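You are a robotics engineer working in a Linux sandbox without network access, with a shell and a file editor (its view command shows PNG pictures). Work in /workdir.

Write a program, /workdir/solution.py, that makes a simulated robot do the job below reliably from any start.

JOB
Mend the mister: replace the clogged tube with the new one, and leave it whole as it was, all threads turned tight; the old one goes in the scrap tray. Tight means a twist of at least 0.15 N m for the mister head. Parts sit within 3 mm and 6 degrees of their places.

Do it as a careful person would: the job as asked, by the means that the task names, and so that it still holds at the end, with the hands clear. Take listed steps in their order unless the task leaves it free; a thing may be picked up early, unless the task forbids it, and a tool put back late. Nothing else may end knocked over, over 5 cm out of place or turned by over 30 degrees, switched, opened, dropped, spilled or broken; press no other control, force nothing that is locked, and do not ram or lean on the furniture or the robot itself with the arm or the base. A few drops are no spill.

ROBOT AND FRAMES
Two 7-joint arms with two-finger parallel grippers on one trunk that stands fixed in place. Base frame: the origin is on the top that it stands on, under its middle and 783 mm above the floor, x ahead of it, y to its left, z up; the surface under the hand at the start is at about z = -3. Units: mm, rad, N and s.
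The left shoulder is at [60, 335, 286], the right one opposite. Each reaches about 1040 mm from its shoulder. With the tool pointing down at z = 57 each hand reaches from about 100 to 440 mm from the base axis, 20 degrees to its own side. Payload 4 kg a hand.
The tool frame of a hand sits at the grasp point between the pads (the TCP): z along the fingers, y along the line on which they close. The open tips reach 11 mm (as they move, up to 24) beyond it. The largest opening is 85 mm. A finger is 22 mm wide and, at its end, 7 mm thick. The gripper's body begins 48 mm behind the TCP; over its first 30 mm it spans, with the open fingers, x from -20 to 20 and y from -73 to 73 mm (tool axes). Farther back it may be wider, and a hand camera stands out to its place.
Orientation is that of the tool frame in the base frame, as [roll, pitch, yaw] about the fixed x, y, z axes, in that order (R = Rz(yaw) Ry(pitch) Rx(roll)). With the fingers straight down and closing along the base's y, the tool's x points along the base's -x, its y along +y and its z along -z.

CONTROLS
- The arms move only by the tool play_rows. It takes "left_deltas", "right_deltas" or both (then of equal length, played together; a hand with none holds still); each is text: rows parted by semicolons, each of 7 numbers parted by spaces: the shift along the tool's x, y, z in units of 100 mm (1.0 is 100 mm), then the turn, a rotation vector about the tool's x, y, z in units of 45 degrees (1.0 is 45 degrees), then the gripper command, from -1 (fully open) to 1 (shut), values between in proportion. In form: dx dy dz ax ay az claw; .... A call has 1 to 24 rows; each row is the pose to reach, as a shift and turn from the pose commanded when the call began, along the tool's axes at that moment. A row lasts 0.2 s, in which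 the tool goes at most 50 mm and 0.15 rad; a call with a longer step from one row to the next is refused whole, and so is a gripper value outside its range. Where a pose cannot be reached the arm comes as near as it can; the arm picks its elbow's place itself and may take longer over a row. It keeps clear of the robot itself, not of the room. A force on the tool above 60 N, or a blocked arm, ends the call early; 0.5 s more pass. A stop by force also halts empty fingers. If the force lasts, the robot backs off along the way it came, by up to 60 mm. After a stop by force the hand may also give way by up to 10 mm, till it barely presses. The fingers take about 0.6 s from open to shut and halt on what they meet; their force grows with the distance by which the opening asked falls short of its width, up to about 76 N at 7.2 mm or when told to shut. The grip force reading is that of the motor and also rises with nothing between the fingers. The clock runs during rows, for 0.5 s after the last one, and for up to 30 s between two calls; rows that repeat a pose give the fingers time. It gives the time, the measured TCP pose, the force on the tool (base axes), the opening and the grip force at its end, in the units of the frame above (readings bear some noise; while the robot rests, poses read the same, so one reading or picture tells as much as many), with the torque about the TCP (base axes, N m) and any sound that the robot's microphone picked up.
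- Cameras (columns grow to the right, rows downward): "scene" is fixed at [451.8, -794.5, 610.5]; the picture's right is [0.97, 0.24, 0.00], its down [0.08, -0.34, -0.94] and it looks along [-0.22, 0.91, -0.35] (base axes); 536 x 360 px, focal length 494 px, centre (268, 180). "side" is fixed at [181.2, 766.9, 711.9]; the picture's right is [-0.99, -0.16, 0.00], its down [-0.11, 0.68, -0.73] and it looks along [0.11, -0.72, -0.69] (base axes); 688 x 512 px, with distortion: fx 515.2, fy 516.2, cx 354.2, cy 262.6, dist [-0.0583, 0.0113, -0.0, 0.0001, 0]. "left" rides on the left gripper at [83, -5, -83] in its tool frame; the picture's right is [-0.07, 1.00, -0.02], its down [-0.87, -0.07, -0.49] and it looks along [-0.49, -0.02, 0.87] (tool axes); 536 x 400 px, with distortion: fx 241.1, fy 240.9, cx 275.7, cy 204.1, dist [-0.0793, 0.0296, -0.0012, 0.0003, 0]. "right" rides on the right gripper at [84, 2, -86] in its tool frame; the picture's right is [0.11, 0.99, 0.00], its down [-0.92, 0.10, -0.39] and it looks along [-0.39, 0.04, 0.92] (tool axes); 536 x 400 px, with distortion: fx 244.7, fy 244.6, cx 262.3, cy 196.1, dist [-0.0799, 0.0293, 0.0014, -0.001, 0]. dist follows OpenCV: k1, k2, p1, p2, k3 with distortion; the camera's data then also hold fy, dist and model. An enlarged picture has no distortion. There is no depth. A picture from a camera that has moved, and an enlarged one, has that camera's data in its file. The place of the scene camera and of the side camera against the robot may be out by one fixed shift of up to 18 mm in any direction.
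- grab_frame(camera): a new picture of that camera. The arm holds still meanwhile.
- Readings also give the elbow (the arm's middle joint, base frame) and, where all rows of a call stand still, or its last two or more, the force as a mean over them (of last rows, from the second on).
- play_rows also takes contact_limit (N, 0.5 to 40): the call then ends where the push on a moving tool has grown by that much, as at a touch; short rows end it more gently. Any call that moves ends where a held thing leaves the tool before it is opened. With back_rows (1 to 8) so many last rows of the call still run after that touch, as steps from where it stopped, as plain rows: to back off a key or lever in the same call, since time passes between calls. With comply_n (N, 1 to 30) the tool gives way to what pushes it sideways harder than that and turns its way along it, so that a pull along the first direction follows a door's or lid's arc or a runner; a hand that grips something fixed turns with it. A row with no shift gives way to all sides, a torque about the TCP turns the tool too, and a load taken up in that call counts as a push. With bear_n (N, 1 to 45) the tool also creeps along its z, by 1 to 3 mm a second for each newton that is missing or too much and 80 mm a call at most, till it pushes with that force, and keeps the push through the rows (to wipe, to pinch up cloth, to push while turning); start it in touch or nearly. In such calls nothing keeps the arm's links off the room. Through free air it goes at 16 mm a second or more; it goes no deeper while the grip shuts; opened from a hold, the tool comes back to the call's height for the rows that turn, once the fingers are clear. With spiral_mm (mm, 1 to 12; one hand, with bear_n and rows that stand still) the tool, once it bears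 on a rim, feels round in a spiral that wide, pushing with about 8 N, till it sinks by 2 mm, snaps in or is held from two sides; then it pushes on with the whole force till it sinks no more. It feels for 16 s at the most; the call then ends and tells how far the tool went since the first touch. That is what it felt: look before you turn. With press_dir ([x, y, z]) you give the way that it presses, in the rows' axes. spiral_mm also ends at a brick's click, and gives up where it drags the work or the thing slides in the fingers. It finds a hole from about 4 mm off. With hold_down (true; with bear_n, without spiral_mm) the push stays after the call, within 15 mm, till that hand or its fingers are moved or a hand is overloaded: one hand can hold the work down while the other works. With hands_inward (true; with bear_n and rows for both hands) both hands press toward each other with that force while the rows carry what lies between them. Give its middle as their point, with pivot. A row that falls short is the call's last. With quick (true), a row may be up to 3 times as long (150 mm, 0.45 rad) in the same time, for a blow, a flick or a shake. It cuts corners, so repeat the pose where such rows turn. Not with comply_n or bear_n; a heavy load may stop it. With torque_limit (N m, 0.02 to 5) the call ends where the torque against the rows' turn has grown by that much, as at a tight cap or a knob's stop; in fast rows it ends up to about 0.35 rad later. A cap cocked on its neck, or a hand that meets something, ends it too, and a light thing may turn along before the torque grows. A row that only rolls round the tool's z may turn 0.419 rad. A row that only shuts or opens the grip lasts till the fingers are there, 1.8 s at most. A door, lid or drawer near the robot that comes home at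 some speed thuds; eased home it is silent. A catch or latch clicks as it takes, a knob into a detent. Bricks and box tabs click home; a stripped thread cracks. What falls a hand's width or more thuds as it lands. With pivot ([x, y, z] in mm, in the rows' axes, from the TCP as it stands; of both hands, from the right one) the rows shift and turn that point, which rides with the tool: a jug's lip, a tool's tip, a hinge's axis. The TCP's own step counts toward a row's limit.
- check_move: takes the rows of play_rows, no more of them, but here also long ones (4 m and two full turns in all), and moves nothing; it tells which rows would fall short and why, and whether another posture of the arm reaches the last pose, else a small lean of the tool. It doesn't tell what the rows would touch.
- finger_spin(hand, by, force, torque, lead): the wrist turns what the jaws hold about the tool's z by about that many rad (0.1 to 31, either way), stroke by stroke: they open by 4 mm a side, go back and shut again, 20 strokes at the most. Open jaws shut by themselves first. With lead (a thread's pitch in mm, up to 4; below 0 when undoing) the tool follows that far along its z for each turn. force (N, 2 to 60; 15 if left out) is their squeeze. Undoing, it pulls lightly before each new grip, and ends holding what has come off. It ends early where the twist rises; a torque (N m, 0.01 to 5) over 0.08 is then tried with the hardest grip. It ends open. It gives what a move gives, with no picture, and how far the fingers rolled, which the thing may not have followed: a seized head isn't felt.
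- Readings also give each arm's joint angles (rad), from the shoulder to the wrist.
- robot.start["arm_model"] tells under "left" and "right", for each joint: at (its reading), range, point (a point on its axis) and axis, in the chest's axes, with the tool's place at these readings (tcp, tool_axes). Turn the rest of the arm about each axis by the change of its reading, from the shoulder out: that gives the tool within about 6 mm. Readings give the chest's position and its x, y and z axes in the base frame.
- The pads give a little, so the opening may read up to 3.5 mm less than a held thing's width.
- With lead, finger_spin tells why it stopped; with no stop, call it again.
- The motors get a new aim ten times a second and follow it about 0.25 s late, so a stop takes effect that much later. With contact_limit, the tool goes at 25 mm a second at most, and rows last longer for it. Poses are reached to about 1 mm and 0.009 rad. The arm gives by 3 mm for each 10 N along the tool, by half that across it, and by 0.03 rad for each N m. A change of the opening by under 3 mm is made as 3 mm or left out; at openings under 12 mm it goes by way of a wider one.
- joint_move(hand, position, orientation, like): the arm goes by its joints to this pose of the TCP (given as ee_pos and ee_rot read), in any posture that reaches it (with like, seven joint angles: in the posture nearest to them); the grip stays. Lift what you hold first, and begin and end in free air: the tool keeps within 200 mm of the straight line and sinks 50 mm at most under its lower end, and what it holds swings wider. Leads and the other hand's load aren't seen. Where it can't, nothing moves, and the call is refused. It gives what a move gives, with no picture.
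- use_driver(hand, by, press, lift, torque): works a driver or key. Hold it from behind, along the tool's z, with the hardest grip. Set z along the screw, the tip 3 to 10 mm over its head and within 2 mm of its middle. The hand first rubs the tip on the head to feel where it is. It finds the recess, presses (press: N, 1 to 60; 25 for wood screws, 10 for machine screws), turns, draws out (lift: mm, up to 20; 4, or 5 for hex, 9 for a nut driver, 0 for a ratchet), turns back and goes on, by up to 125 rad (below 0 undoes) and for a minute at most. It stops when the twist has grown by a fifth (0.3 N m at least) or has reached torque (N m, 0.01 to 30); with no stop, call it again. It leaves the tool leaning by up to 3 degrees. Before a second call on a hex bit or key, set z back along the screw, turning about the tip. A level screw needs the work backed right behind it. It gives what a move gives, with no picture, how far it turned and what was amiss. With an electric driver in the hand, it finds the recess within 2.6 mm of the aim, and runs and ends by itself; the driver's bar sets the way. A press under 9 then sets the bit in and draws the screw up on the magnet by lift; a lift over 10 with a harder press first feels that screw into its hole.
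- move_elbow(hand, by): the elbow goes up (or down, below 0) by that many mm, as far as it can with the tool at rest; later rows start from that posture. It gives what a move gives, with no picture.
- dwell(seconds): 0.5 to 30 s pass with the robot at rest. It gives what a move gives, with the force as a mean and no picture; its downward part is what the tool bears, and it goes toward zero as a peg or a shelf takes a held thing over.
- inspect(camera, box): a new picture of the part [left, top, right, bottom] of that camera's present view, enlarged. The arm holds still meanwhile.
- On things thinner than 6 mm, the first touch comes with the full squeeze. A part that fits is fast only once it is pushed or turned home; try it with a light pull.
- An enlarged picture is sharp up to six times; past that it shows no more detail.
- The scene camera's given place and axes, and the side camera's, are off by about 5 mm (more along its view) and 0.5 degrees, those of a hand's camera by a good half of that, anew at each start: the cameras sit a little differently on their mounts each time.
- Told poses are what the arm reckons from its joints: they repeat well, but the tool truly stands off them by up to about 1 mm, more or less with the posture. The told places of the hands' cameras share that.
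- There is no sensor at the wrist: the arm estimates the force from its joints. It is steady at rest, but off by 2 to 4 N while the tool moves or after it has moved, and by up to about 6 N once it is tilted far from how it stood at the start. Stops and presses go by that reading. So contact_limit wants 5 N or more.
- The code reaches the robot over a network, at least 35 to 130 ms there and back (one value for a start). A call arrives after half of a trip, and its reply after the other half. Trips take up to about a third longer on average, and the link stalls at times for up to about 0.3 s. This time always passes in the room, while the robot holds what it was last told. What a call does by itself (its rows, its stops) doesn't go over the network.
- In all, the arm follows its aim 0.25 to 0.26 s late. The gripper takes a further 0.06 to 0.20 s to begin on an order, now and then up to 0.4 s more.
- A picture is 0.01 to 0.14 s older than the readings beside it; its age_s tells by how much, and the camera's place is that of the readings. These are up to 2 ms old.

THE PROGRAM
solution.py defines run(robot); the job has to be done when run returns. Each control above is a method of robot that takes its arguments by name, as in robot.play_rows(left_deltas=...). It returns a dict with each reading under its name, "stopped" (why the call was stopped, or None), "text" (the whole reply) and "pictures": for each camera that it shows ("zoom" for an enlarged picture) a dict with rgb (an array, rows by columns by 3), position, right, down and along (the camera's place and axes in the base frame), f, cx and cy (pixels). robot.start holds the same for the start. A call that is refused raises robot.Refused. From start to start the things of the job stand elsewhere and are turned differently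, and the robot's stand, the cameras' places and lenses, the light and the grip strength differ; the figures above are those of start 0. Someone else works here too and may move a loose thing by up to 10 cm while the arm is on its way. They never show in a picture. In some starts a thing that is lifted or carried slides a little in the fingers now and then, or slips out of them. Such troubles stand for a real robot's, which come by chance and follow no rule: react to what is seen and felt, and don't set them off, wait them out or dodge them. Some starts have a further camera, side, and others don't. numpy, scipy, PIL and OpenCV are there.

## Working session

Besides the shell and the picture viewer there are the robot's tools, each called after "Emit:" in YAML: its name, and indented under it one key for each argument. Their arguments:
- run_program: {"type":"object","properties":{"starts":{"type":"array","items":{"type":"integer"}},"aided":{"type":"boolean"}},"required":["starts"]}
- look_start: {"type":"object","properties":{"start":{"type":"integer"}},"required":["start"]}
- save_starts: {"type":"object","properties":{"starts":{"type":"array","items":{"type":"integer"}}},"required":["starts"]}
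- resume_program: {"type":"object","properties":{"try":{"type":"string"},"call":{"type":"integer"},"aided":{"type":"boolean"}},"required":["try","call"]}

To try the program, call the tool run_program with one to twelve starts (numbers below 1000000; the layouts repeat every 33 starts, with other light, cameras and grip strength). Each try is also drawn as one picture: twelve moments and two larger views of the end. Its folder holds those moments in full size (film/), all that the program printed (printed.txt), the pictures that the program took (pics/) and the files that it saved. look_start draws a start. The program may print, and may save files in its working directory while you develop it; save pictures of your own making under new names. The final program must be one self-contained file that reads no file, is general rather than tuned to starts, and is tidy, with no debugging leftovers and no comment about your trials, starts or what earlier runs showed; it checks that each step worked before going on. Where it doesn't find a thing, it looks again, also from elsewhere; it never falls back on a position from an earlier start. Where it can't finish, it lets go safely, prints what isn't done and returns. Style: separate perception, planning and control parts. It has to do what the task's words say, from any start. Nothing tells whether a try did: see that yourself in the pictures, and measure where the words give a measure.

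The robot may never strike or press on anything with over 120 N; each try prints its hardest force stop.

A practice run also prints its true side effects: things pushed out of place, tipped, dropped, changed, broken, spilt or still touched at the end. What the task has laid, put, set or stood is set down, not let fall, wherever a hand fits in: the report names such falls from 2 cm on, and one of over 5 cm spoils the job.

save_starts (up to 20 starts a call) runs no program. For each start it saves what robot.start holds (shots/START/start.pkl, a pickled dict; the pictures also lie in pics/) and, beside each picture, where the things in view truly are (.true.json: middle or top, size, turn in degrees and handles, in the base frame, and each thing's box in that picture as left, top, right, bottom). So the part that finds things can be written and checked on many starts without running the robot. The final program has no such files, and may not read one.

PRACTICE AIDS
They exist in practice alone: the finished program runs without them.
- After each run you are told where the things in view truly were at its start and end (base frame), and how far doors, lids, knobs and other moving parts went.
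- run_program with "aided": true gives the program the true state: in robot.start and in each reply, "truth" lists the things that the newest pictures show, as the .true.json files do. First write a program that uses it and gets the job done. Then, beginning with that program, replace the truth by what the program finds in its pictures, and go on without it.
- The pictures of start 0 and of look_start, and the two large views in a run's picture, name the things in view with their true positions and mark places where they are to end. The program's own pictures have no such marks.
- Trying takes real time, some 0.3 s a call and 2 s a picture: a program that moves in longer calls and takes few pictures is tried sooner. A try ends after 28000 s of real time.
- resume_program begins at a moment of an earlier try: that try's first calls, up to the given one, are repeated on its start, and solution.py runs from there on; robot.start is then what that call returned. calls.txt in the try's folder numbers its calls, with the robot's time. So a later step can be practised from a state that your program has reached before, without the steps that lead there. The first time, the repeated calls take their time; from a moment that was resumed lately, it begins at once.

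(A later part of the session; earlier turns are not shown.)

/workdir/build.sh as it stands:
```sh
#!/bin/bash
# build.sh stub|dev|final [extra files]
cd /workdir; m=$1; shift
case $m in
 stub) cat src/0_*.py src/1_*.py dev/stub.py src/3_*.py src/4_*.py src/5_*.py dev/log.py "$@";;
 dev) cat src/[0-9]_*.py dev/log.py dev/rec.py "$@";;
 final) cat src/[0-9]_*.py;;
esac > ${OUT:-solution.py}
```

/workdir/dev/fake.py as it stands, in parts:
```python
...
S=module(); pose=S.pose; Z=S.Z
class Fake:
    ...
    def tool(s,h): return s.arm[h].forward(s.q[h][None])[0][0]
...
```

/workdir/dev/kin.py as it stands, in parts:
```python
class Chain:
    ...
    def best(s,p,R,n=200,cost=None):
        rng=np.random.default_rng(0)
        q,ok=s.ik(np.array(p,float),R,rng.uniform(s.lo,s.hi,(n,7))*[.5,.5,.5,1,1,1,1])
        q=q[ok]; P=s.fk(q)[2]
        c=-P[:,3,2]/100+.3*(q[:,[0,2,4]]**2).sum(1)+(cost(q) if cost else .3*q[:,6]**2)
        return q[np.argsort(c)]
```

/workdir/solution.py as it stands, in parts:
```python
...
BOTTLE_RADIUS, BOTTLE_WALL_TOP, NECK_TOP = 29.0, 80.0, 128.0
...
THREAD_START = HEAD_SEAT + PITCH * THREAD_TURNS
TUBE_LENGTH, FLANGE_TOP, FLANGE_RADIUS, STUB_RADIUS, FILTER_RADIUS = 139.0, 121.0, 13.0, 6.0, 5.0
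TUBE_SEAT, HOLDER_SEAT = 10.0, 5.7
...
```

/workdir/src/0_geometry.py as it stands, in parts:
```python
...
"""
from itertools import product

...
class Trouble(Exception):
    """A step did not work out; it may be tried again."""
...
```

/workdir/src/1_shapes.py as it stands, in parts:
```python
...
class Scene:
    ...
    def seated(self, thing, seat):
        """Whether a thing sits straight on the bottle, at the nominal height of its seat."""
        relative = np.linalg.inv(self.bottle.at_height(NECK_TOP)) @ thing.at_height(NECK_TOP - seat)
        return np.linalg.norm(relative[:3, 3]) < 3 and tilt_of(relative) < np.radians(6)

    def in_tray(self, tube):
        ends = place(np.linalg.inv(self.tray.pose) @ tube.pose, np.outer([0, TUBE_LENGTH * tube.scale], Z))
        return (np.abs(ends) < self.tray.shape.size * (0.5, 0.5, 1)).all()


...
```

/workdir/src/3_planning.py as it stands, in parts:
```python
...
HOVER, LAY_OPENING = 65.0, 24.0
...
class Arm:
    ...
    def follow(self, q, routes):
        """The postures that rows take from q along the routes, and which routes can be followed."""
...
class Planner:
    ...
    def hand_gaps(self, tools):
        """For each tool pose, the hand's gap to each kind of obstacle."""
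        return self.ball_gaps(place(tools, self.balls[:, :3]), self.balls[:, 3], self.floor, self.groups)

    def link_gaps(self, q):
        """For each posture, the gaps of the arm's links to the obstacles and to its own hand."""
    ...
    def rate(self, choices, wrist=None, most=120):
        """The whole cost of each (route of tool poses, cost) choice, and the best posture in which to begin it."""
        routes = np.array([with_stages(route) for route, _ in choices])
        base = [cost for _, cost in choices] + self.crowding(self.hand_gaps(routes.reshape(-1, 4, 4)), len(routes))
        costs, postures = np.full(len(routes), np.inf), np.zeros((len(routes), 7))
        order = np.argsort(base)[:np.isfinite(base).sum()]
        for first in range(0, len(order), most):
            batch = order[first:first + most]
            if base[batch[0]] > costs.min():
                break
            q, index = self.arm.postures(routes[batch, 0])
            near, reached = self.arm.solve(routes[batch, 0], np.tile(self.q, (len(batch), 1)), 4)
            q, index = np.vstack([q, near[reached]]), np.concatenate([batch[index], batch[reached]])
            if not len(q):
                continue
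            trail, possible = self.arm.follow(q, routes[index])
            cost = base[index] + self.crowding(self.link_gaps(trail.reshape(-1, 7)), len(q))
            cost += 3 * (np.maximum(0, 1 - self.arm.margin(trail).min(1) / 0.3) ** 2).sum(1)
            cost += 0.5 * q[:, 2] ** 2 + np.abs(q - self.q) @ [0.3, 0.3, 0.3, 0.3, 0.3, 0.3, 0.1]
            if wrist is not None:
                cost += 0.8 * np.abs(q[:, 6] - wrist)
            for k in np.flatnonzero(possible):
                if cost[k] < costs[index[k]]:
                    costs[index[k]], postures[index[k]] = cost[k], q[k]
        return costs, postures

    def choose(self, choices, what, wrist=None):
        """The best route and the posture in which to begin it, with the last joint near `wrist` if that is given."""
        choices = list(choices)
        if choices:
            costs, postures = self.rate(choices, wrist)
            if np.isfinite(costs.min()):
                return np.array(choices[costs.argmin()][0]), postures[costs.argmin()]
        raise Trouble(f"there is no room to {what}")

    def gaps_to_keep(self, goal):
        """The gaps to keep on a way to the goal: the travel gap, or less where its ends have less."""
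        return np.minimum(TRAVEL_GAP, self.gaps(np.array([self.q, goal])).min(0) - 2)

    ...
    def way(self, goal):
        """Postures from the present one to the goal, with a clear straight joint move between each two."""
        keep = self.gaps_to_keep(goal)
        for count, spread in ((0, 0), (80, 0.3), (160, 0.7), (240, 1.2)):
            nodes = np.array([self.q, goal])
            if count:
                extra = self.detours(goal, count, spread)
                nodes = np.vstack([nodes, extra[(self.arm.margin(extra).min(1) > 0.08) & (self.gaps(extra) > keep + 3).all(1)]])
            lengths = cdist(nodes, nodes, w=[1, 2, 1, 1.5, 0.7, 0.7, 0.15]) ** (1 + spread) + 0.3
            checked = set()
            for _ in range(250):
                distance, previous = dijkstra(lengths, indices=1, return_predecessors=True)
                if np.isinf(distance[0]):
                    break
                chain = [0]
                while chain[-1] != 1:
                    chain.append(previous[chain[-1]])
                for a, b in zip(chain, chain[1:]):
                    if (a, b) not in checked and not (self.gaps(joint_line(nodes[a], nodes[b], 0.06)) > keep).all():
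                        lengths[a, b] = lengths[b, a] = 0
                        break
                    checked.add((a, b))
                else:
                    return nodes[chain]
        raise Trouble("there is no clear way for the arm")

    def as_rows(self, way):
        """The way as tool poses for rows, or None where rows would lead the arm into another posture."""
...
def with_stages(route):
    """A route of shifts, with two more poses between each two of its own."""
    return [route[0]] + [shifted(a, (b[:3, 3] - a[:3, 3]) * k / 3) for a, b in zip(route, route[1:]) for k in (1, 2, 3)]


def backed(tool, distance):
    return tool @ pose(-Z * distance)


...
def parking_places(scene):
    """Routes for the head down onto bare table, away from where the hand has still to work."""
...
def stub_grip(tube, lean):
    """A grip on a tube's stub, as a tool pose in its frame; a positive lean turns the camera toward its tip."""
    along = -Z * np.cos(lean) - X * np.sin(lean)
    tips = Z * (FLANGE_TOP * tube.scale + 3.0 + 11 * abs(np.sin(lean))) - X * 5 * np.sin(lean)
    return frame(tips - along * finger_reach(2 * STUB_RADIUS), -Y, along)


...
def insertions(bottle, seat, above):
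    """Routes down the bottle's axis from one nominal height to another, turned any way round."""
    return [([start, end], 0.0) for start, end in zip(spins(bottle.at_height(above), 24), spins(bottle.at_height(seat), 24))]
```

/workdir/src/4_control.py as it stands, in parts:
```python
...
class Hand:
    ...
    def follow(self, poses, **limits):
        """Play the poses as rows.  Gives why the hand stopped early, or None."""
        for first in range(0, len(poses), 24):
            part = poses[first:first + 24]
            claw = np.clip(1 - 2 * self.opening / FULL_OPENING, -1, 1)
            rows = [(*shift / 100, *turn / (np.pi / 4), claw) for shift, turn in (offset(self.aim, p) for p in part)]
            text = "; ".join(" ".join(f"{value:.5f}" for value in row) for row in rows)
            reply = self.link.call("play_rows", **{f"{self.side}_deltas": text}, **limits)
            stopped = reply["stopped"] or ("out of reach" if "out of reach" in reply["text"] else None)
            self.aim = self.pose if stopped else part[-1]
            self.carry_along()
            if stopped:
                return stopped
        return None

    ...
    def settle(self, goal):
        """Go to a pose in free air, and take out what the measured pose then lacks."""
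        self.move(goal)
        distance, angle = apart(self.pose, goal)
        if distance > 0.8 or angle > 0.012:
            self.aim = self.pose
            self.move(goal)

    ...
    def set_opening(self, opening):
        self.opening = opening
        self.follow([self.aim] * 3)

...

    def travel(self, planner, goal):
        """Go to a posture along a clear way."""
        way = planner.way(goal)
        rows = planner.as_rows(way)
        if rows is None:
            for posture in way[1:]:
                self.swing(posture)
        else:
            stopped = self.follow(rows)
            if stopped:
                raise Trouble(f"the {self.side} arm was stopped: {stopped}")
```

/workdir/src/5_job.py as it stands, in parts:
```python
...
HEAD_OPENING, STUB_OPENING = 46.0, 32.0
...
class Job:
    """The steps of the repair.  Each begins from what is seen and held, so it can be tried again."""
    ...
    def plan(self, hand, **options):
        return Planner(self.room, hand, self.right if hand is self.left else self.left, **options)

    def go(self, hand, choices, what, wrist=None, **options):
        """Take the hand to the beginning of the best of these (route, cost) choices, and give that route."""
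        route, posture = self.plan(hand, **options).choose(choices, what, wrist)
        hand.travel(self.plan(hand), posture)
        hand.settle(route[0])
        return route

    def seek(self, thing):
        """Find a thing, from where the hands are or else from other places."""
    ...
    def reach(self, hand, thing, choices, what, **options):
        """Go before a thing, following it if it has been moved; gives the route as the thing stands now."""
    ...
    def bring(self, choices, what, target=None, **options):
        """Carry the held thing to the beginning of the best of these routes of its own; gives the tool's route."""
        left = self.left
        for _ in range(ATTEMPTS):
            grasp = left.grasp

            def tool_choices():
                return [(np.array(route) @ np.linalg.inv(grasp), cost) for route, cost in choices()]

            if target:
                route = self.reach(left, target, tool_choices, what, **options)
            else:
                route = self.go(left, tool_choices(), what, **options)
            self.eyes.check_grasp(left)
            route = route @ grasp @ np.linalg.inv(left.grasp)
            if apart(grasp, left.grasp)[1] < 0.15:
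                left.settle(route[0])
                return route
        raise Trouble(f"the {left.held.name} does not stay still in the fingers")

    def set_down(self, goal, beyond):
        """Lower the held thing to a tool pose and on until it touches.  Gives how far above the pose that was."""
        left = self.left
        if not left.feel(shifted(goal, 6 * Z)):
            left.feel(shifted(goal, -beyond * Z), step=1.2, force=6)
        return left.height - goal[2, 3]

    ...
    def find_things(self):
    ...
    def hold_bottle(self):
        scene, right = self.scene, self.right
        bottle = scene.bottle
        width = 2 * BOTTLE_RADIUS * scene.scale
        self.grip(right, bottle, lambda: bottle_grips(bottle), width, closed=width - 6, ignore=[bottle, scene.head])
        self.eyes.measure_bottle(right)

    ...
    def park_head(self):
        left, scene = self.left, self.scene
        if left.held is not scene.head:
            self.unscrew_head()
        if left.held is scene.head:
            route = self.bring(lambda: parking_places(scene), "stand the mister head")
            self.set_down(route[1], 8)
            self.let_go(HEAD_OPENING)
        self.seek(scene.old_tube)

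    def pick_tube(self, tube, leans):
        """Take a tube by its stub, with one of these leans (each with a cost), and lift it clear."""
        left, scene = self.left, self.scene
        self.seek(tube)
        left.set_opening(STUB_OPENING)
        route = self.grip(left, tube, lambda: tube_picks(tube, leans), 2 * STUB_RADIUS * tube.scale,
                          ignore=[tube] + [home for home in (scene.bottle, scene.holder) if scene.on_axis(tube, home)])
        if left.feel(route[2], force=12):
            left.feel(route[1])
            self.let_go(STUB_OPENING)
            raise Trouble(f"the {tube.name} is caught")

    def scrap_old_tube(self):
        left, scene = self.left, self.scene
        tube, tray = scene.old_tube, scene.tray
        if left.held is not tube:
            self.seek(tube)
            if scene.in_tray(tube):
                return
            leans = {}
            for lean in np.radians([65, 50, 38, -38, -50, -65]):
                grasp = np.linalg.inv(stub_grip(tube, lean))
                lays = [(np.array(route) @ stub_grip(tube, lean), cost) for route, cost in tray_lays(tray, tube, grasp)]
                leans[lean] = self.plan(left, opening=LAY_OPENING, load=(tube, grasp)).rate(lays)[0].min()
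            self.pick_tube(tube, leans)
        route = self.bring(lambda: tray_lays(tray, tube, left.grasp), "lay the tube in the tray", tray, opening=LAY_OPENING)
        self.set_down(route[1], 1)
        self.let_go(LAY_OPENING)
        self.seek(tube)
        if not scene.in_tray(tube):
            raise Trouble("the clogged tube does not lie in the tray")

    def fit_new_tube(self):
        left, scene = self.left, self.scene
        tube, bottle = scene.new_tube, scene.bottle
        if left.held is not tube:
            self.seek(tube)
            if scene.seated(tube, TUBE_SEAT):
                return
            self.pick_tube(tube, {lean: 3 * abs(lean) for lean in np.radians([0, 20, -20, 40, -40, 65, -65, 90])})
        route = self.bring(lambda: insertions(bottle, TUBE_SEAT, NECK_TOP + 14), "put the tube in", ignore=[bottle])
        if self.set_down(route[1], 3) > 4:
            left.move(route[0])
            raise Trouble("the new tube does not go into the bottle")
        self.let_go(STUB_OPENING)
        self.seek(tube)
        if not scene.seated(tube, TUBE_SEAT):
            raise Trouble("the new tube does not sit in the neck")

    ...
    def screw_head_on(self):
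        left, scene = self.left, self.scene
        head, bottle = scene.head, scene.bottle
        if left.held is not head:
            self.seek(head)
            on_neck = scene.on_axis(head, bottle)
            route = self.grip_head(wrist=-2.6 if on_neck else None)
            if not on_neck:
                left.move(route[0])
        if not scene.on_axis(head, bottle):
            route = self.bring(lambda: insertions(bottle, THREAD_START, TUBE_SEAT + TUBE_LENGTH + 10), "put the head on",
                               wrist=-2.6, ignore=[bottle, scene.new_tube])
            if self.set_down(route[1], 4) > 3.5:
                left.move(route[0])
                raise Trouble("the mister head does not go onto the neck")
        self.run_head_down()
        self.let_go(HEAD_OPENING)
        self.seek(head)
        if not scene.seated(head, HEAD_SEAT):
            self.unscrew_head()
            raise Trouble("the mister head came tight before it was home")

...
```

```bash
cd /workdir && python - <<'E'
p='/workdir/src/3_planning.py'; s=open(p).read()
i=s.index("    def choose(self"); j=s.index("    def gaps_to_keep")
s=s[:i]+'''    def best(self, choices, wrist=None):
        """The few best routes that differ in posture, each with the posture in which to begin it."""
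        choices = list(choices)
        if choices:
            costs, postures = self.rate(choices, wrist)
            for _ in range(3):
                k = costs.argmin()
                if np.isfinite(costs[k]):
                    yield np.array(choices[k][0]), postures[k]
                costs[np.abs(postures - postures[k]).max(1) < 0.5] = np.inf

'''+s[j:]
s=s.replace('''"""The whole cost of each (route of tool poses, cost) choice, and the best posture in which to begin it."""''','''"""The whole cost of each (route of tool poses, cost) choice, and the best posture in which to begin it.

        `wrist` is a wish for the angle of the last joint.
        """''')
open(p,'w').write(s)
p='/workdir/src/5_job.py'; s=open(p).read()
s=s.replace('''        route, posture = self.plan(hand, **options).choose(choices, what, wrist)
        hand.travel(self.plan(hand), posture)
        hand.settle(route[0])
        return route
''','''        planner = self.plan(hand)
        for route, posture in self.plan(hand, **options).best(choices, wrist):
            way = planner.way(posture)
            if way is not None:
                hand.travel(way, planner.as_rows(way))
                hand.settle(route[0])
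                return route
        raise Trouble(f"there is no room to {what}")
''')
open(p,'w').write(s)
p='/workdir/src/3_planning.py'; s=open(p).read()
s=s.replace('''        raise Trouble("there is no clear way for the arm")''','''        return None''').replace("with a clear straight joint move between each two.","with a clear joint move between each two, or None.")
open(p,'w').write(s)
p='/workdir/src/4_control.py'; s=open(p).read()
s=s.replace('''    def travel(self, planner, goal):
        """Go to a posture along a clear way."""
        way = planner.way(goal)
        rows = planner.as_rows(way)
''','''    def travel(self, way, rows):
        """Go along a way of postures: by these rows, or by the joints where there are none."""
''')
open(p,'w').write(s)
E
cat > /tmp/t.py <<'E'
import sys; sys.path.insert(0,'/workdir/dev')
from fake import *
os.chdir('/tmp/fake')
np.set_printoptions(precision=2,suppress=True,linewidth=200)
f=Fake(22); j=S.Job(f); j.find_things(); j.hold_bottle(); j.park_head(); j.scrap_old_tube()
try: j.fit_new_tube()
except S.Trouble as e:
    print(e); P=j.plan(j.left,ignore=[j.scene.bottle])
    for route,c in S.insertions(j.scene.bottle,10,142)[::4]:
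        r=np.array(S.with_stages(list(np.array(route)@np.linalg.inv(j.left.grasp)))); q,_=P.arm.postures(r[:1]); tr,ok=P.arm.follow(q,np.tile(r,(len(q),1,1,1)))
        print(P.hand_gaps(r).min(0).round(),len(q),ok,tr[0,-1],P.link_gaps(tr[0]).min())
E
python /tmp/t.py | tail -8; ./build.sh stub
```

```text
there is no room to put the tube in
[ 17. 205. 228. 235.  13. -14. 122. 120. 116.  94.] 4 [False False False False] [-1.71 -0.08 -1.06  2.52 -0.12  0.66 -2.92] 26.660484498891336
[ 17. 212. 232. 224.  22.  23. 122. 120. 116.  94.] 5 [False False False False False] [-0.54 -0.06 -0.    2.55 -0.    0.66  2.11] 55.92212071644232
[ 17. 194. 228. 194.  16.  32. 122. 120. 116.  94.] 5 [False False False False False] [-0.54 -0.06 -0.    2.55 -0.    0.66  1.06] 72.35014375351832
[ 17. 205. 213. 194.  13.  33. 122. 120. 116.  94.] 5 [False False False False False] [-0.54 -0.06 -0.    2.55 -0.    0.66  0.01] 71.34901006663279
[ 17. 213. 185. 224.  22.  31. 122. 120. 116.  94.] 5 [False False False False False] [-0.54 -0.06 -0.    2.55 -0.    0.66 -1.03] 71.09427147105325
[ 17. 221. 213. 235.  16.  20. 122. 120. 116.  94.] 5 [False False False False False] [-0.54 -0.06 -0.    2.55 -0.    0.66 -2.08] 53.23920357930251
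```

```bash
cd /workdir && python - <<'E'
p='/workdir/src/5_job.py'; s=open(p).read()
s=s.replace('''    def pick_tube(self, tube, leans):
        """Take a tube by its stub, with one of these leans (each with a cost), and lift it clear."""
        left, scene = self.left, self.scene
        self.seek(tube)
        left.set_opening(STUB_OPENING)
''','''    def pick_tube(self, tube, leans, onward, **options):
        """Take a tube by its stub, with the lean (each has a cost) that best suits its onward routes, and lift it."""
        left, scene = self.left, self.scene
        for lean in leans:
            grasp = np.linalg.inv(stub_grip(tube, lean))
            leans[lean] += self.plan(left, load=(tube, grasp), **options).rate(for_tool(onward, grasp))[0].min()
        left.set_opening(STUB_OPENING)
''')
i=s.index("        tube, tray = scene.old_tube, scene.tray"); j=s.index("        self.set_down(route[1], 1)")
s=s[:i]+'''        tube, lays = scene.old_tube, partial(tray_lays, scene.tray, scene.old_tube)
        if left.held is not tube:
            self.seek(tube)
            if scene.in_tray(tube):
                return
            self.pick_tube(tube, dict.fromkeys(np.radians([65, 50, 38, -38, -50, -65]), 0.0), lays, opening=LAY_OPENING)
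        route = self.bring(lays, "lay the tube in the tray", scene.tray, opening=LAY_OPENING)
'''+s[j:]
i=s.index("        tube, bottle = scene.new_tube, scene.bottle"); j=s.index("        if self.set_down(route[1], 3) > 4:")
s=s[:i]+'''        tube, ways_in = scene.new_tube, lambda grasp: insertions(scene.bottle, TUBE_SEAT, NECK_TOP + 14)
        if left.held is not tube:
            self.seek(tube)
            if scene.seated(tube, TUBE_SEAT):
                return
            leans = {lean: 3 * abs(lean) for lean in np.radians([0, 20, -20, 40, -40, 65, -65, 90])}
            self.pick_tube(tube, leans, ways_in, ignore=[scene.bottle])
        route = self.bring(ways_in, "put the tube in", ignore=[scene.bottle])
'''+s[j:]
s=s.replace("self.bring(lambda: parking_places(scene)","self.bring(lambda grasp: parking_places(scene)")
s=s.replace('''self.bring(lambda: insertions(bottle, THREAD_START, TUBE_SEAT + TUBE_LENGTH + 10), "put the head on",
                               wrist''','''self.bring(lambda grasp: insertions(bottle, THREAD_START, TUBE_SEAT + TUBE_LENGTH + 10),
                               "put the head on", wrist''')
s=s.replace('''            grasp = left.grasp

            def tool_choices():
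                return [(np.array(route) @ np.linalg.inv(grasp), cost) for route, cost in choices()]

            if target:
                route = self.reach(left, target, tool_choices, what, **options)
            else:
                route = self.go(left, tool_choices(), what, **options)
''','''            grasp = left.grasp
            if target:
                route = self.reach(left, target, partial(for_tool, choices, grasp), what, **options)
            else:
                route = self.go(left, for_tool(choices, grasp), what, **options)
''')
open(p,'w').write(s)
p='/workdir/src/3_planning.py'; s=open(p).read()
s=s.replace('''def backed(tool''','''def for_tool(choices, grasp):
    """The choices that a function gives for a thing held in this grasp, as routes of the tool."""
    return [(np.array(route) @ np.linalg.inv(grasp), cost) for route, cost in choices(grasp)]


def backed(tool''')
open(p,'w').write(s)
p='/workdir/src/0_geometry.py'; s=open(p).read()
s=s.replace("from itertools","from functools import partial\nfrom itertools")
open(p,'w').write(s)
E
python dev/fake.py "[5,22,1,6]" 2>&1 | tail; ./build.sh stub
```

```text
4 runs 0 with trouble 0 failed
t [264.  276.  280.7 281. ]; cpu [7. 8. 9. 9.]; swings [5. 6. 7. 7.]; drop [15.  18.  22.4 23. ]; Counter({'[38,': 2, '[50,': 1, '[65,': 1})
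```

Emit:
run_program:
  starts: [1,3,4,7,8,9,10,11]
  aided: true

```text
start 1: the program ran to its end; ended at 298 s after 194 calls; force stops 0; side effects: none; picture: runs/013_start1/film.png
truly, at the start (base frame, mm): mister bottle middle [357.0, 219.0, 51.0], turned -141.0 degrees; new tube middle [348.0, 366.0, 62.0], turned 123.0 degrees; mister head middle [368.0, 227.0, 127.0], turned -141.0 degrees; scrap top [231.0, 374.0, -4.0], turned -95.0 degrees; tube holder middle [348.0, 366.0, 32.0], turned -84.0 degrees; lint roller middle [432.0, 708.0, 134.0], turned -67.0 degrees; lid middle [633.0, 677.0, 377.0], turned -93.0 degrees; iron rest middle [275.0, -77.0, 4.0], turned -95.0 degrees; scrap tray middle [231.0, 374.0, 7.0], turned -95.0 degrees; laundry detergent middle [633.0, 677.0, 252.0], turned -93.0 degrees; white napkin middle [568.0, 211.0, -7.0], its own corners [[393.0, 404.0, -7.0], [382.0, 57.0, -7.0], [724.0, 33.0, -6.0], [736.0, 380.0, -7.0]], 100% lying open
truly, at the end (base frame, mm): mister bottle middle [359.0, 218.0, 51.0], turned -143.0 degrees; mister head middle [371.0, 215.0, 127.0], turned 169.0 degrees; clogged tube middle [244.0, 386.0, 5.0], turned -176.0 degrees; scrap top [231.0, 374.0, -4.0], turned -95.0 degrees; tube holder middle [348.0, 366.0, 32.0], turned -84.0 degrees; iron rest middle [275.0, -77.0, 4.0], turned -95.0 degrees; white napkin middle [568.0, 211.0, -7.0], its own corners [[393.0, 404.0, -7.0], [382.0, 57.0, -7.0], [724.0, 33.0, -6.0], [736.0, 380.0, -7.0]], 100% lying open; scrap tray middle [231.0, 374.0, 7.0], turned -95.0 degrees
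  held mister head off [-0.8 -0.7  2.4] tilt 0 0
  held clogged tube off [0.4 0.6 0.7] tilt 76 76
  t 159.9 clogged tube moved [12.  5. -5.] tilt 87
  held new tube off [-0.2  0.2  0.3] tilt 1 0
  held mister head off [-1.6  0.3  0. ] tilt 0 0
Done: the new tube is in, the head is tight and the clogged tube lies in the scrap tray.

start 3: the program ran to its end; ended at 382 s after 287 calls; force stops 0; side effects: ms head is still touched; ms bottle hangs over the edge; ms head does not stay where it was left; pressed on rack with the arm or base; picture: runs/013_start3/film.png
truly, at the start (base frame, mm): mister bottle middle [340.0, 193.0, 55.0], turned -178.0 degrees; new tube middle [283.0, 321.0, 67.0], turned -46.0 degrees; mister head middle [327.0, 189.0, 136.0], turned 16.0 degrees; scrap top [188.0, 323.0, -3.0], turned -84.0 degrees; iron rest middle [324.0, -101.0, 6.0], turned -81.0 degrees; tube holder middle [283.0, 321.0, 35.0], turned -126.0 degrees; white napkin middle [540.0, 249.0, -7.0], its own corners [[323.0, 394.0, -6.0], [396.0, 55.0, -7.0], [734.0, 113.0, -6.0], [663.0, 453.0, -6.0]], 100% lying open; scrap tray middle [188.0, 323.0, 7.0], turned -84.0 degrees; cream shawl middle [643.0, -240.0, 78.0], its own corners [[499.0, -105.0, 76.0], [543.0, -411.0, 76.0], [548.0, -408.0, 82.0], [504.0, -106.0, 82.0]], 28% lying open; maroon wrap middle [623.0, -261.0, 58.0], its own corners [[484.0, -107.0, 54.0], [538.0, -463.0, 55.0], [542.0, -456.0, 59.0], [489.0, -108.0, 59.0]], 29% lying open; green scarf middle [617.0, -259.0, 45.0], its own corners [[478.0, -107.0, 42.0], [530.0, -449.0, 43.0], [535.0, -446.0, 45.0], [484.0, -108.0, 44.0]], 28% lying open
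truly, at the end (base frame, mm): mister bottle middle [286.0, 140.0, 59.0], turned 171.0 degrees; mister head middle [327.0, 156.0, 126.0], turned 9.0 degrees; clogged tube middle [186.0, 340.0, 7.0], turned -170.0 degrees; scrap top [188.0, 324.0, -3.0], turned -84.0 degrees; tube holder middle [283.0, 321.0, 35.0], turned -126.0 degrees; white napkin middle [540.0, 249.0, -7.0], its own corners [[323.0, 394.0, -6.0], [396.0, 55.0, -7.0], [734.0, 113.0, -6.0], [663.0, 453.0, -6.0]], 100% lying open; scrap tray middle [188.0, 324.0, 7.0], turned -84.0 degrees; iron rest middle [324.0, -101.0, 6.0], turned -81.0 degrees
  held mister head off [ 0.8 -0.9  0.1] tilt 1 0
  held clogged tube off [ 0.3 -0.5 -1.6] tilt 78 79
  held new tube off [ 0.3 -0.1 -0.4] tilt 0 0
  held mister head off [-0.2  0.9 -0.1] tilt 1 0
Trying to screw the head on tight: the left hand was stopped: stopped in row 2 (left hand): the arm was blocked (upper arm on something outside); the commanded pose is now the measured one.
Trying to screw the head on tight: the left hand was stopped: stopped in row 2 (left hand): the arm was blocked; the commanded pose is now the measured one.
HEAD TILTED {'name': 'mister head', 'centre': [341.0, 210.0, 190.0], 'size': [72.0, 35.0, 59.0], 'yaw': 10.0, 'tilt': 13, 'foot_top_z': [152.0, 227.0]}
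  t 360.2 mister head moved [-9. -4. -8.] tilt 13
HEAD TILTED {'name': 'mister head', 'centre': [341.0, 210.0, 190.0], 'size': [72.0, 35.0, 59.0], 'yaw': 10.0, 'tilt': 13, 'foot_top_z': [152.0, 227.0]}
Trying to screw the head on tight: there is no room to put the head on.
Trying to screw the head on tight: there is no room to put the head on.
Trying to screw the head on tight: there is no room to put the head on.
Not done: screw the head on tight; let go of the bottle.

start 4: the program ran to its end; ended at 281 s after 222 calls; force stops 0; side effects: none; picture: runs/013_start4/film.png
truly, at the start (base frame, mm): mister bottle middle [279.0, 337.0, 59.0], turned -161.0 degrees; new tube middle [334.0, 535.0, 71.0], turned 45.0 degrees; mister head middle [293.0, 342.0, 142.0], turned -161.0 degrees; scrap top [239.0, 546.0, -3.0], turned -103.0 degrees; cream shawl middle [569.0, -57.0, 78.0], its own corners [[453.0, 101.0, 76.0], [440.0, -207.0, 76.0], [445.0, -205.0, 82.0], [457.0, 100.0, 82.0]], 28% lying open; tube holder middle [334.0, 535.0, 37.0], turned -55.0 degrees; maroon wrap middle [546.0, -75.0, 58.0], its own corners [[438.0, 102.0, 54.0], [426.0, -258.0, 55.0], [431.0, -251.0, 59.0], [443.0, 100.0, 59.0]], 29% lying open; green scarf middle [541.0, -72.0, 45.0], its own corners [[432.0, 103.0, 42.0], [420.0, -242.0, 43.0], [426.0, -240.0, 45.0], [438.0, 101.0, 44.0]], 28% lying open; iron rest middle [282.0, 137.0, 5.0], turned -92.0 degrees; striped towel middle [560.0, -74.0, 31.0], its own corners [[438.0, 108.0, 27.0], [426.0, -246.0, 28.0], [431.0, -246.0, 33.0], [443.0, 106.0, 33.0]], 27% lying open; scrap tray middle [239.0, 546.0, 8.0], turned -103.0 degrees; navy towel middle [572.0, -64.0, 7.0], its own corners [[453.0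, 115.0, 3.0], [442.0, -230.0, 3.0], [448.0, -231.0, 10.0], [458.0, 112.0, 10.0]], 28% lying open
truly, at the end (base frame, mm): mister bottle middle [282.0, 338.0, 59.0], turned -162.0 degrees; new tube middle [282.0, 337.0, 75.0], turned 14.0 degrees; mister head middle [269.0, 345.0, 150.0], turned -28.0 degrees; clogged tube middle [255.0, 551.0, 7.0], turned 164.0 degrees; scrap top [239.0, 546.0, -3.0], turned -103.0 degrees; iron rest middle [282.0, 137.0, 5.0], turned -92.0 degrees; tube holder middle [334.0, 535.0, 37.0], turned -55.0 degrees; scrap tray middle [239.0, 546.0, 8.0], turned -103.0 degrees; white napkin middle [558.0, 442.0, -7.0], its own corners [[372.0, 625.0, -6.0], [380.0, 278.0, -7.0], [724.0, 273.0, -6.0], [716.0, 620.0, -6.0]], 100% lying open; green scarf middle [541.0, -72.0, 45.0], its own corners [[432.0, 103.0, 42.0], [420.0, -242.0, 43.0], [426.0, -240.0, 45.0], [438.0, 101.0, 44.0]], 28% lying open; maroon wrap middle [546.0, -75.0, 58.0], its own corners [[438.0, 102.0, 54.0], [426.0, -258.0, 55.0], [431.0, -251.0, 59.0], [443.0, 100.0, 59.0]], 29% lying open; cream shawl middle [569.0, -57.0, 78.0], its own corners [[453.0, 101.0, 76.0], [440.0, -207.0, 76.0], [445.0, -205.0, 82.0], [457.0, 100.0, 82.0]], 28% lying open; striped towel middle [560.0, -74.0, 31.0], its own corners [[438.0, 108.0, 27.0], [426.0, -246.0, 28.0], [431.0, -246.0, 33.0], [443.0, 106.0, 33.0]], 27% lying open
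  held mister head off [1.6 0.8 4.6] tilt 1 0
  held clogged tube off [ 0.8  0.4 -0.7] tilt 77 76
  t 174.0 clogged tube moved [15.  1. -5.] tilt 87
  held new tube off [-0.6  0.9 -0.8] tilt 0 0
Trying to put the new tube in: the new tube does not go into the bottle.
  held new tube off [ 0.2  1.2 -0.5] tilt 0 0
  held mister head off [ 2.1 -0.  -2.9] tilt 3 0
Trying to screw the head on tight: the mister head does not go onto the neck.
  held mister head off [ 2.3 -0.4 -2.8] tilt 3 0
Trying to screw the head on tight: the mister head does not go onto the neck.
  held mister head off [ 1.9 -0.2 -2.6] tilt 4 0
Trying to screw the head on tight: the mister head does not go onto the neck.
  held mister head off [ 2.2  0.3 -3.5] tilt 4 0
Trying to screw the head on tight: the mister head does not go onto the neck.
  held mister head off [ 2.   0.  -3.3] tilt 3 0
Trying to screw the head on tight: the mister head does not go onto the neck.
Not done: screw the head on tight; let go of the bottle.

start 7: the program ran to its end; ended at 282 s after 222 calls; force stops 0; side effects: none; picture: runs/013_start7/film.png
truly, at the start (base frame, mm): mister bottle middle [273.0, 78.0, 65.0], turned 156.0 degrees; new tube middle [351.0, 187.0, 77.0], turned -128.0 degrees; mister head middle [270.0, 92.0, 152.0], turned -77.0 degrees; scrap top [248.0, 268.0, 2.0], turned -85.0 degrees; lint roller middle [503.0, 553.0, 140.0], turned -128.0 degrees; tube holder middle [351.0, 187.0, 43.0], turned -70.0 degrees; scrap tray middle [248.0, 268.0, 13.0], turned -85.0 degrees; white napkin middle [567.0, 84.0, -1.0], its own corners [[406.0, 289.0, -1.0], [370.0, -57.0, -2.0], [710.0, -105.0, -1.0], [747.0, 240.0, -1.0]], 100% lying open; laundry detergent middle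 [701.0, 464.0, 257.0], turned -117.0 degrees; iron rest middle [282.0, -207.0, 12.0], turned -90.0 degrees
truly, at the end (base frame, mm): mister bottle middle [274.0, 77.0, 65.0], turned 157.0 degrees; new tube middle [274.0, 76.0, 82.0], turned -179.0 degrees; mister head middle [267.0, 63.0, 159.0], turned 65.0 degrees; clogged tube middle [249.0, 275.0, 13.0], turned -178.0 degrees; scrap top [248.0, 268.0, 2.0], turned -85.0 degrees; tube holder middle [351.0, 187.0, 43.0], turned -70.0 degrees; iron rest middle [282.0, -207.0, 12.0], turned -90.0 degrees; scrap tray middle [248.0, 268.0, 13.0], turned -85.0 degrees; white napkin middle [567.0, 84.0, -1.0], its own corners [[406.0, 289.0, -1.0], [370.0, -57.0, -2.0], [710.0, -105.0, -1.0], [747.0, 240.0, -1.0]], 100% lying open
  held mister head off [ 0.2 -0.4  2.1] tilt 3 0
  held clogged tube off [ 0.3  0.4 -0. ] tilt 76 76
  held new tube off [0.4 0.2 0.6] tilt 0 0
Trying to put the new tube in: the new tube does not go into the bottle.
  held new tube off [0.4 0.7 0.2] tilt 0 0
  held mister head off [ 0.  -0.3 -0.7] tilt 0 0
Trying to screw the head on tight: the mister head does not go onto the neck.
  held mister head off [0.1 0.1 0.2] tilt 0 0
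Trying to screw the head on tight: the mister head does not go onto the neck.
  held mister head off [-0.  -0.1 -0.2] tilt 0 0
Trying to screw the head on tight: the mister head does not go onto the neck.
  held mister head off [-0.2  0.1 -0.4] tilt 0 0
Trying to screw the head on tight: the mister head does not go onto the neck.
  held mister head off [-0.6  0.4 -0.5] tilt 0 0
Trying to screw the head on tight: the mister head does not go onto the neck.
Not done: screw the head on tight; let go of the bottle.

start 8: the program ran to its end; ended at 329 s after 214 calls; force stops 0; side effects: none; picture: runs/013_start8/film.png
truly, at the start (base frame, mm): mister bottle middle [213.0, 90.0, 55.0], turned -149.0 degrees; new tube middle [316.0, 243.0, 66.0], turned -37.0 degrees; mister head middle [224.0, 97.0, 131.0], turned -149.0 degrees; scrap top [188.0, 308.0, -1.0], turned -86.0 degrees; tube holder middle [316.0, 243.0, 35.0], turned -63.0 degrees; lint roller middle [451.0, 633.0, 137.0], turned -131.0 degrees; scrap tray middle [188.0, 308.0, 10.0], turned -86.0 degrees; white napkin middle [529.0, 169.0, -5.0], its own corners [[345.0, 354.0, -4.0], [350.0, 7.0, -5.0], [693.0, -2.0, -4.0], [689.0, 345.0, -4.0]], 100% lying open; iron rest middle [267.0, -154.0, 8.0], turned -89.0 degrees; laundry detergent middle [626.0, 551.0, 254.0], turned -136.0 degrees
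truly, at the end (base frame, mm): mister bottle middle [214.0, 90.0, 55.0], turned -152.0 degrees; mister head middle [218.0, 103.0, 132.0], turned -107.0 degrees; clogged tube middle [197.0, 327.0, 8.0], turned -170.0 degrees; scrap top [188.0, 308.0, -1.0], turned -86.0 degrees; iron rest middle [267.0, -154.0, 8.0], turned -89.0 degrees; tube holder middle [316.0, 243.0, 35.0], turned -63.0 degrees; scrap tray middle [188.0, 308.0, 10.0], turned -86.0 degrees; white napkin middle [529.0, 169.0, -5.0], its own corners [[345.0, 354.0, -4.0], [350.0, 7.0, -5.0], [693.0, -2.0, -4.0], [689.0, 345.0, -4.0]], 100% lying open
  held mister head off [ 0.2 -1.1  3.7] tilt 1 0
  held clogged tube off [-1.2 -0.6  0.4] tilt 79 79
  t 175.6 clogged tube moved [10.  4. -5.] tilt 87
  held new tube off [-0.8  1.3  0.4] tilt 0 0
Trying to put the new tube in: the new tube does not go into the bottle.
  held new tube off [-0.8  0.8 -0.6] tilt 0 0
  held mister head off [ 0.7 -0.5 -0.6] tilt 1 0
Done: the new tube is in, the head is tight and the clogged tube lies in the scrap tray.

start 9: the program ran to its end; ended at 283 s after 195 calls; force stops 0; side effects: none; picture: runs/013_start9/film.png
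truly, at the start (base frame, mm): mister bottle middle [328.0, 149.0, 53.0], turned 141.0 degrees; new tube middle [341.0, 266.0, 65.0], turned 114.0 degrees; mister head middle [315.0, 153.0, 135.0], turned -15.0 degrees; scrap top [239.0, 274.0, -6.0], turned -103.0 degrees; tube holder middle [341.0, 266.0, 33.0], turned -137.0 degrees; white napkin middle [567.0, 113.0, -9.0], its own corners [[394.0, 308.0, -9.0], [379.0, -39.0, -9.0], [721.0, -68.0, -8.0], [737.0, 279.0, -8.0]], 100% lying open; scrap tray middle [239.0, 274.0, 5.0], turned -103.0 degrees; iron rest middle [279.0, -194.0, 3.0], turned -101.0 degrees; lint roller middle [552.0, 613.0, 134.0], turned -91.0 degrees; lid middle [669.0, 527.0, 375.0], turned -94.0 degrees; laundry detergent middle [669.0, 527.0, 250.0], turned -94.0 degrees
truly, at the end (base frame, mm): mister bottle middle [329.0, 149.0, 53.0], turned 134.0 degrees; mister head middle [337.0, 161.0, 133.0], turned -124.0 degrees; clogged tube middle [255.0, 288.0, 4.0], turned 167.0 degrees; scrap top [239.0, 274.0, -6.0], turned -103.0 degrees; tube holder middle [341.0, 266.0, 33.0], turned -137.0 degrees; scrap tray middle [239.0, 274.0, 5.0], turned -103.0 degrees; white napkin middle [567.0, 113.0, -9.0], its own corners [[394.0, 308.0, -9.0], [379.0, -39.0, -9.0], [721.0, -68.0, -8.0], [737.0, 279.0, -8.0]], 100% lying open; iron rest middle [279.0, -194.0, 3.0], turned -101.0 degrees
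  held mister head off [-0.3 -0.6 -0.2] tilt 0 0
  held clogged tube off [ 0.4 -0.1 -0.2] tilt 75 76
  t 145.6 clogged tube moved [14.  3. -5.] tilt 87
  held new tube off [ 0.  -0.1 -0. ] tilt 0 0
  held mister head off [1.  0.2 0.4] tilt 0 0
Trying to screw the head on tight: the mister head does not go onto the neck.
  held mister head off [ 0.4 -0.1 -0. ] tilt 0 0
Done: the new tube is in, the head is tight and the clogged tube lies in the scrap tray.

start 10: the program ran to its end; ended at 371 s after 258 calls; force stops 0; side effects: none; picture: runs/013_start10/film.png
truly, at the start (base frame, mm): mister bottle middle [258.0, 158.0, 57.0], turned 140.0 degrees; new tube middle [283.0, 333.0, 67.0], turned 166.0 degrees; mister head middle [245.0, 161.0, 133.0], turned -13.0 degrees; scrap top [183.0, 311.0, 2.0], turned -90.0 degrees; iron rest middle [291.0, -103.0, 10.0], turned -83.0 degrees; lint roller middle [347.0, 662.0, 140.0], turned -94.0 degrees; white napkin middle [520.0, 238.0, -2.0], its own corners [[309.0, 392.0, -1.0], [369.0, 50.0, -2.0], [709.0, 95.0, -1.0], [650.0, 438.0, -1.0]], 100% lying open; lid middle [583.0, 702.0, 382.0], turned -92.0 degrees; tube holder middle [283.0, 332.0, 37.0], turned -117.0 degrees; scrap tray middle [183.0, 311.0, 12.0], turned -90.0 degrees; laundry detergent middle [583.0, 702.0, 257.0], turned -92.0 degrees; cream shawl middle [604.0, -254.0, 83.0], its own corners [[466.0, -114.0, 81.0], [499.0, -421.0, 81.0], [504.0, -418.0, 87.0], [471.0, -115.0, 87.0]], 28% lying open
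truly, at the end (base frame, mm): mister bottle middle [259.0, 158.0, 57.0], turned 143.0 degrees; mister head middle [259.0, 171.0, 132.0], turned -87.0 degrees; clogged tube middle [197.0, 323.0, 11.0], turned 179.0 degrees; scrap top [183.0, 311.0, 2.0], turned -90.0 degrees; iron rest middle [291.0, -103.0, 10.0], turned -83.0 degrees; tube holder middle [283.0, 332.0, 37.0], turned -117.0 degrees; scrap tray middle [183.0, 311.0, 12.0], turned -90.0 degrees; white napkin middle [520.0, 238.0, -1.0], its own corners [[309.0, 392.0, -1.0], [369.0, 50.0, -2.0], [709.0, 96.0, -1.0], [650.0, 437.0, -1.0]], 100% lying open
  held mister head off [0.  4.8 4.6] tilt 2 0
  t 139.7 mister head moved [1. 7. 4.] tilt 1
  held clogged tube off [ 0.7 -1.   1.6] tilt 81 79
  t 172.7 clogged tube moved [15.  3. -6.] tilt 87
  held new tube off [0.1 0.1 0.1] tilt 0 0
Trying to put the new tube in: the new tube does not go into the bottle.
  held new tube off [-0.6 -0.5  0.1] tilt 0 0
Trying to put the new tube in: the new tube does not sit in the neck.
  held new tube off [-0.2 -0.9 -0.7] tilt 1 0
  held mister head off [ 0.3  0.1 -0.4] tilt 1 0
Trying to screw the head on tight: the mister head does not go onto the neck.
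  held mister head off [ 0.5 -0.7  0.2] tilt 1 0
Done: the new tube is in, the head is tight and the clogged tube lies in the scrap tray.

start 11: the program ran to its end; ended at 345 s after 219 calls; force stops 0; side effects: none; picture: runs/013_start11/film.png
truly, at the start (base frame, mm): mister bottle middle [282.0, 56.0, 58.0], turned 180.0 degrees; new tube middle [217.0, 157.0, 69.0], turned -95.0 degrees; mister head middle [296.0, 56.0, 136.0], turned 180.0 degrees; scrap top [200.0, 293.0, 0.0], turned -79.0 degrees; iron rest middle [307.0, -150.0, 9.0], turned -91.0 degrees; tube holder middle [218.0, 157.0, 37.0], turned -95.0 degrees; lint roller middle [324.0, 649.0, 139.0], turned -70.0 degrees; laundry detergent middle [538.0, 599.0, 255.0], turned -111.0 degrees; scrap tray middle [200.0, 293.0, 12.0], turned -79.0 degrees; white napkin middle [523.0, 199.0, -4.0], its own corners [[323.0, 367.0, -3.0], [359.0, 22.0, -4.0], [701.0, 44.0, -3.0], [667.0, 389.0, -3.0]], 100% lying open; cream shawl middle [573.0, -298.0, 81.0], its own corners [[444.0, -148.0, 79.0], [456.0, -457.0, 79.0], [461.0, -455.0, 85.0], [449.0, -150.0, 85.0]], 28% lying open
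truly, at the end (base frame, mm): mister bottle middle [283.0, 56.0, 58.0], turned 175.0 degrees; mister head middle [296.0, 59.0, 136.0], turned -169.0 degrees; clogged tube middle [190.0, 307.0, 10.0], turned -164.0 degrees; scrap top [200.0, 293.0, 0.0], turned -79.0 degrees; iron rest middle [307.0, -150.0, 9.0], turned -91.0 degrees; tube holder middle [218.0, 158.0, 37.0], turned -95.0 degrees; scrap tray middle [200.0, 293.0, 12.0], turned -79.0 degrees; white napkin middle [523.0, 199.0, -4.0], its own corners [[323.0, 367.0, -3.0], [359.0, 22.0, -4.0], [701.0, 44.0, -3.0], [667.0, 389.0, -3.0]], 100% lying open; green scarf middle [546.0, -314.0, 48.0], its own corners [[424.0, -149.0, 45.0], [438.0, -494.0, 46.0], [444.0, -491.0, 48.0], [429.0, -150.0, 47.0]], 28% lying open; maroon wrap middle [551.0, -317.0, 61.0], its own corners [[430.0, -149.0, 57.0], [445.0, -509.0, 58.0], [450.0, -502.0, 62.0], [435.0, -151.0, 62.0]], 29% lying open; cream shawl middle [573.0, -298.0, 81.0], its own corners [[444.0, -148.0, 79.0], [456.0, -457.0, 79.0], [461.0, -455.0, 85.0], [449.0, -150.0, 85.0]], 28% lying open; striped towel middle [565.0, -315.0, 34.0], its own corners [[429.0, -143.0, 30.0], [444.0, -497.0, 31.0], [449.0, -497.0, 37.0], [434.0, -145.0, 36.0]], 27% lying open; navy towel middle [576.0, -304.0, 10.0], its own corners [[444.0, -135.0, 6.0], [460.0, -480.0, 6.0], [465.0, -480.0, 13.0], [449.0, -137.0, 13.0]], 28% lying open
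  held mister head off [-0.7  1.2  2. ] tilt 0 0
  held clogged tube off [-0.8  0.1  0.3] tilt 77 76
  t 181.6 clogged tube moved [-7.  2. -4.] tilt 87
  held new tube off [ 0.4  0.8 -0.4] tilt 0 0
  held mister head off [-0.5  0.2 -0.8] tilt 1 0
Trying to screw the head on tight: the mister head does not go onto the neck.
  held mister head off [-0.2  0.5 -0.8] tilt 1 0
Done: the new tube is in, the head is tight and the clogged tube lies in the scrap tray.
```

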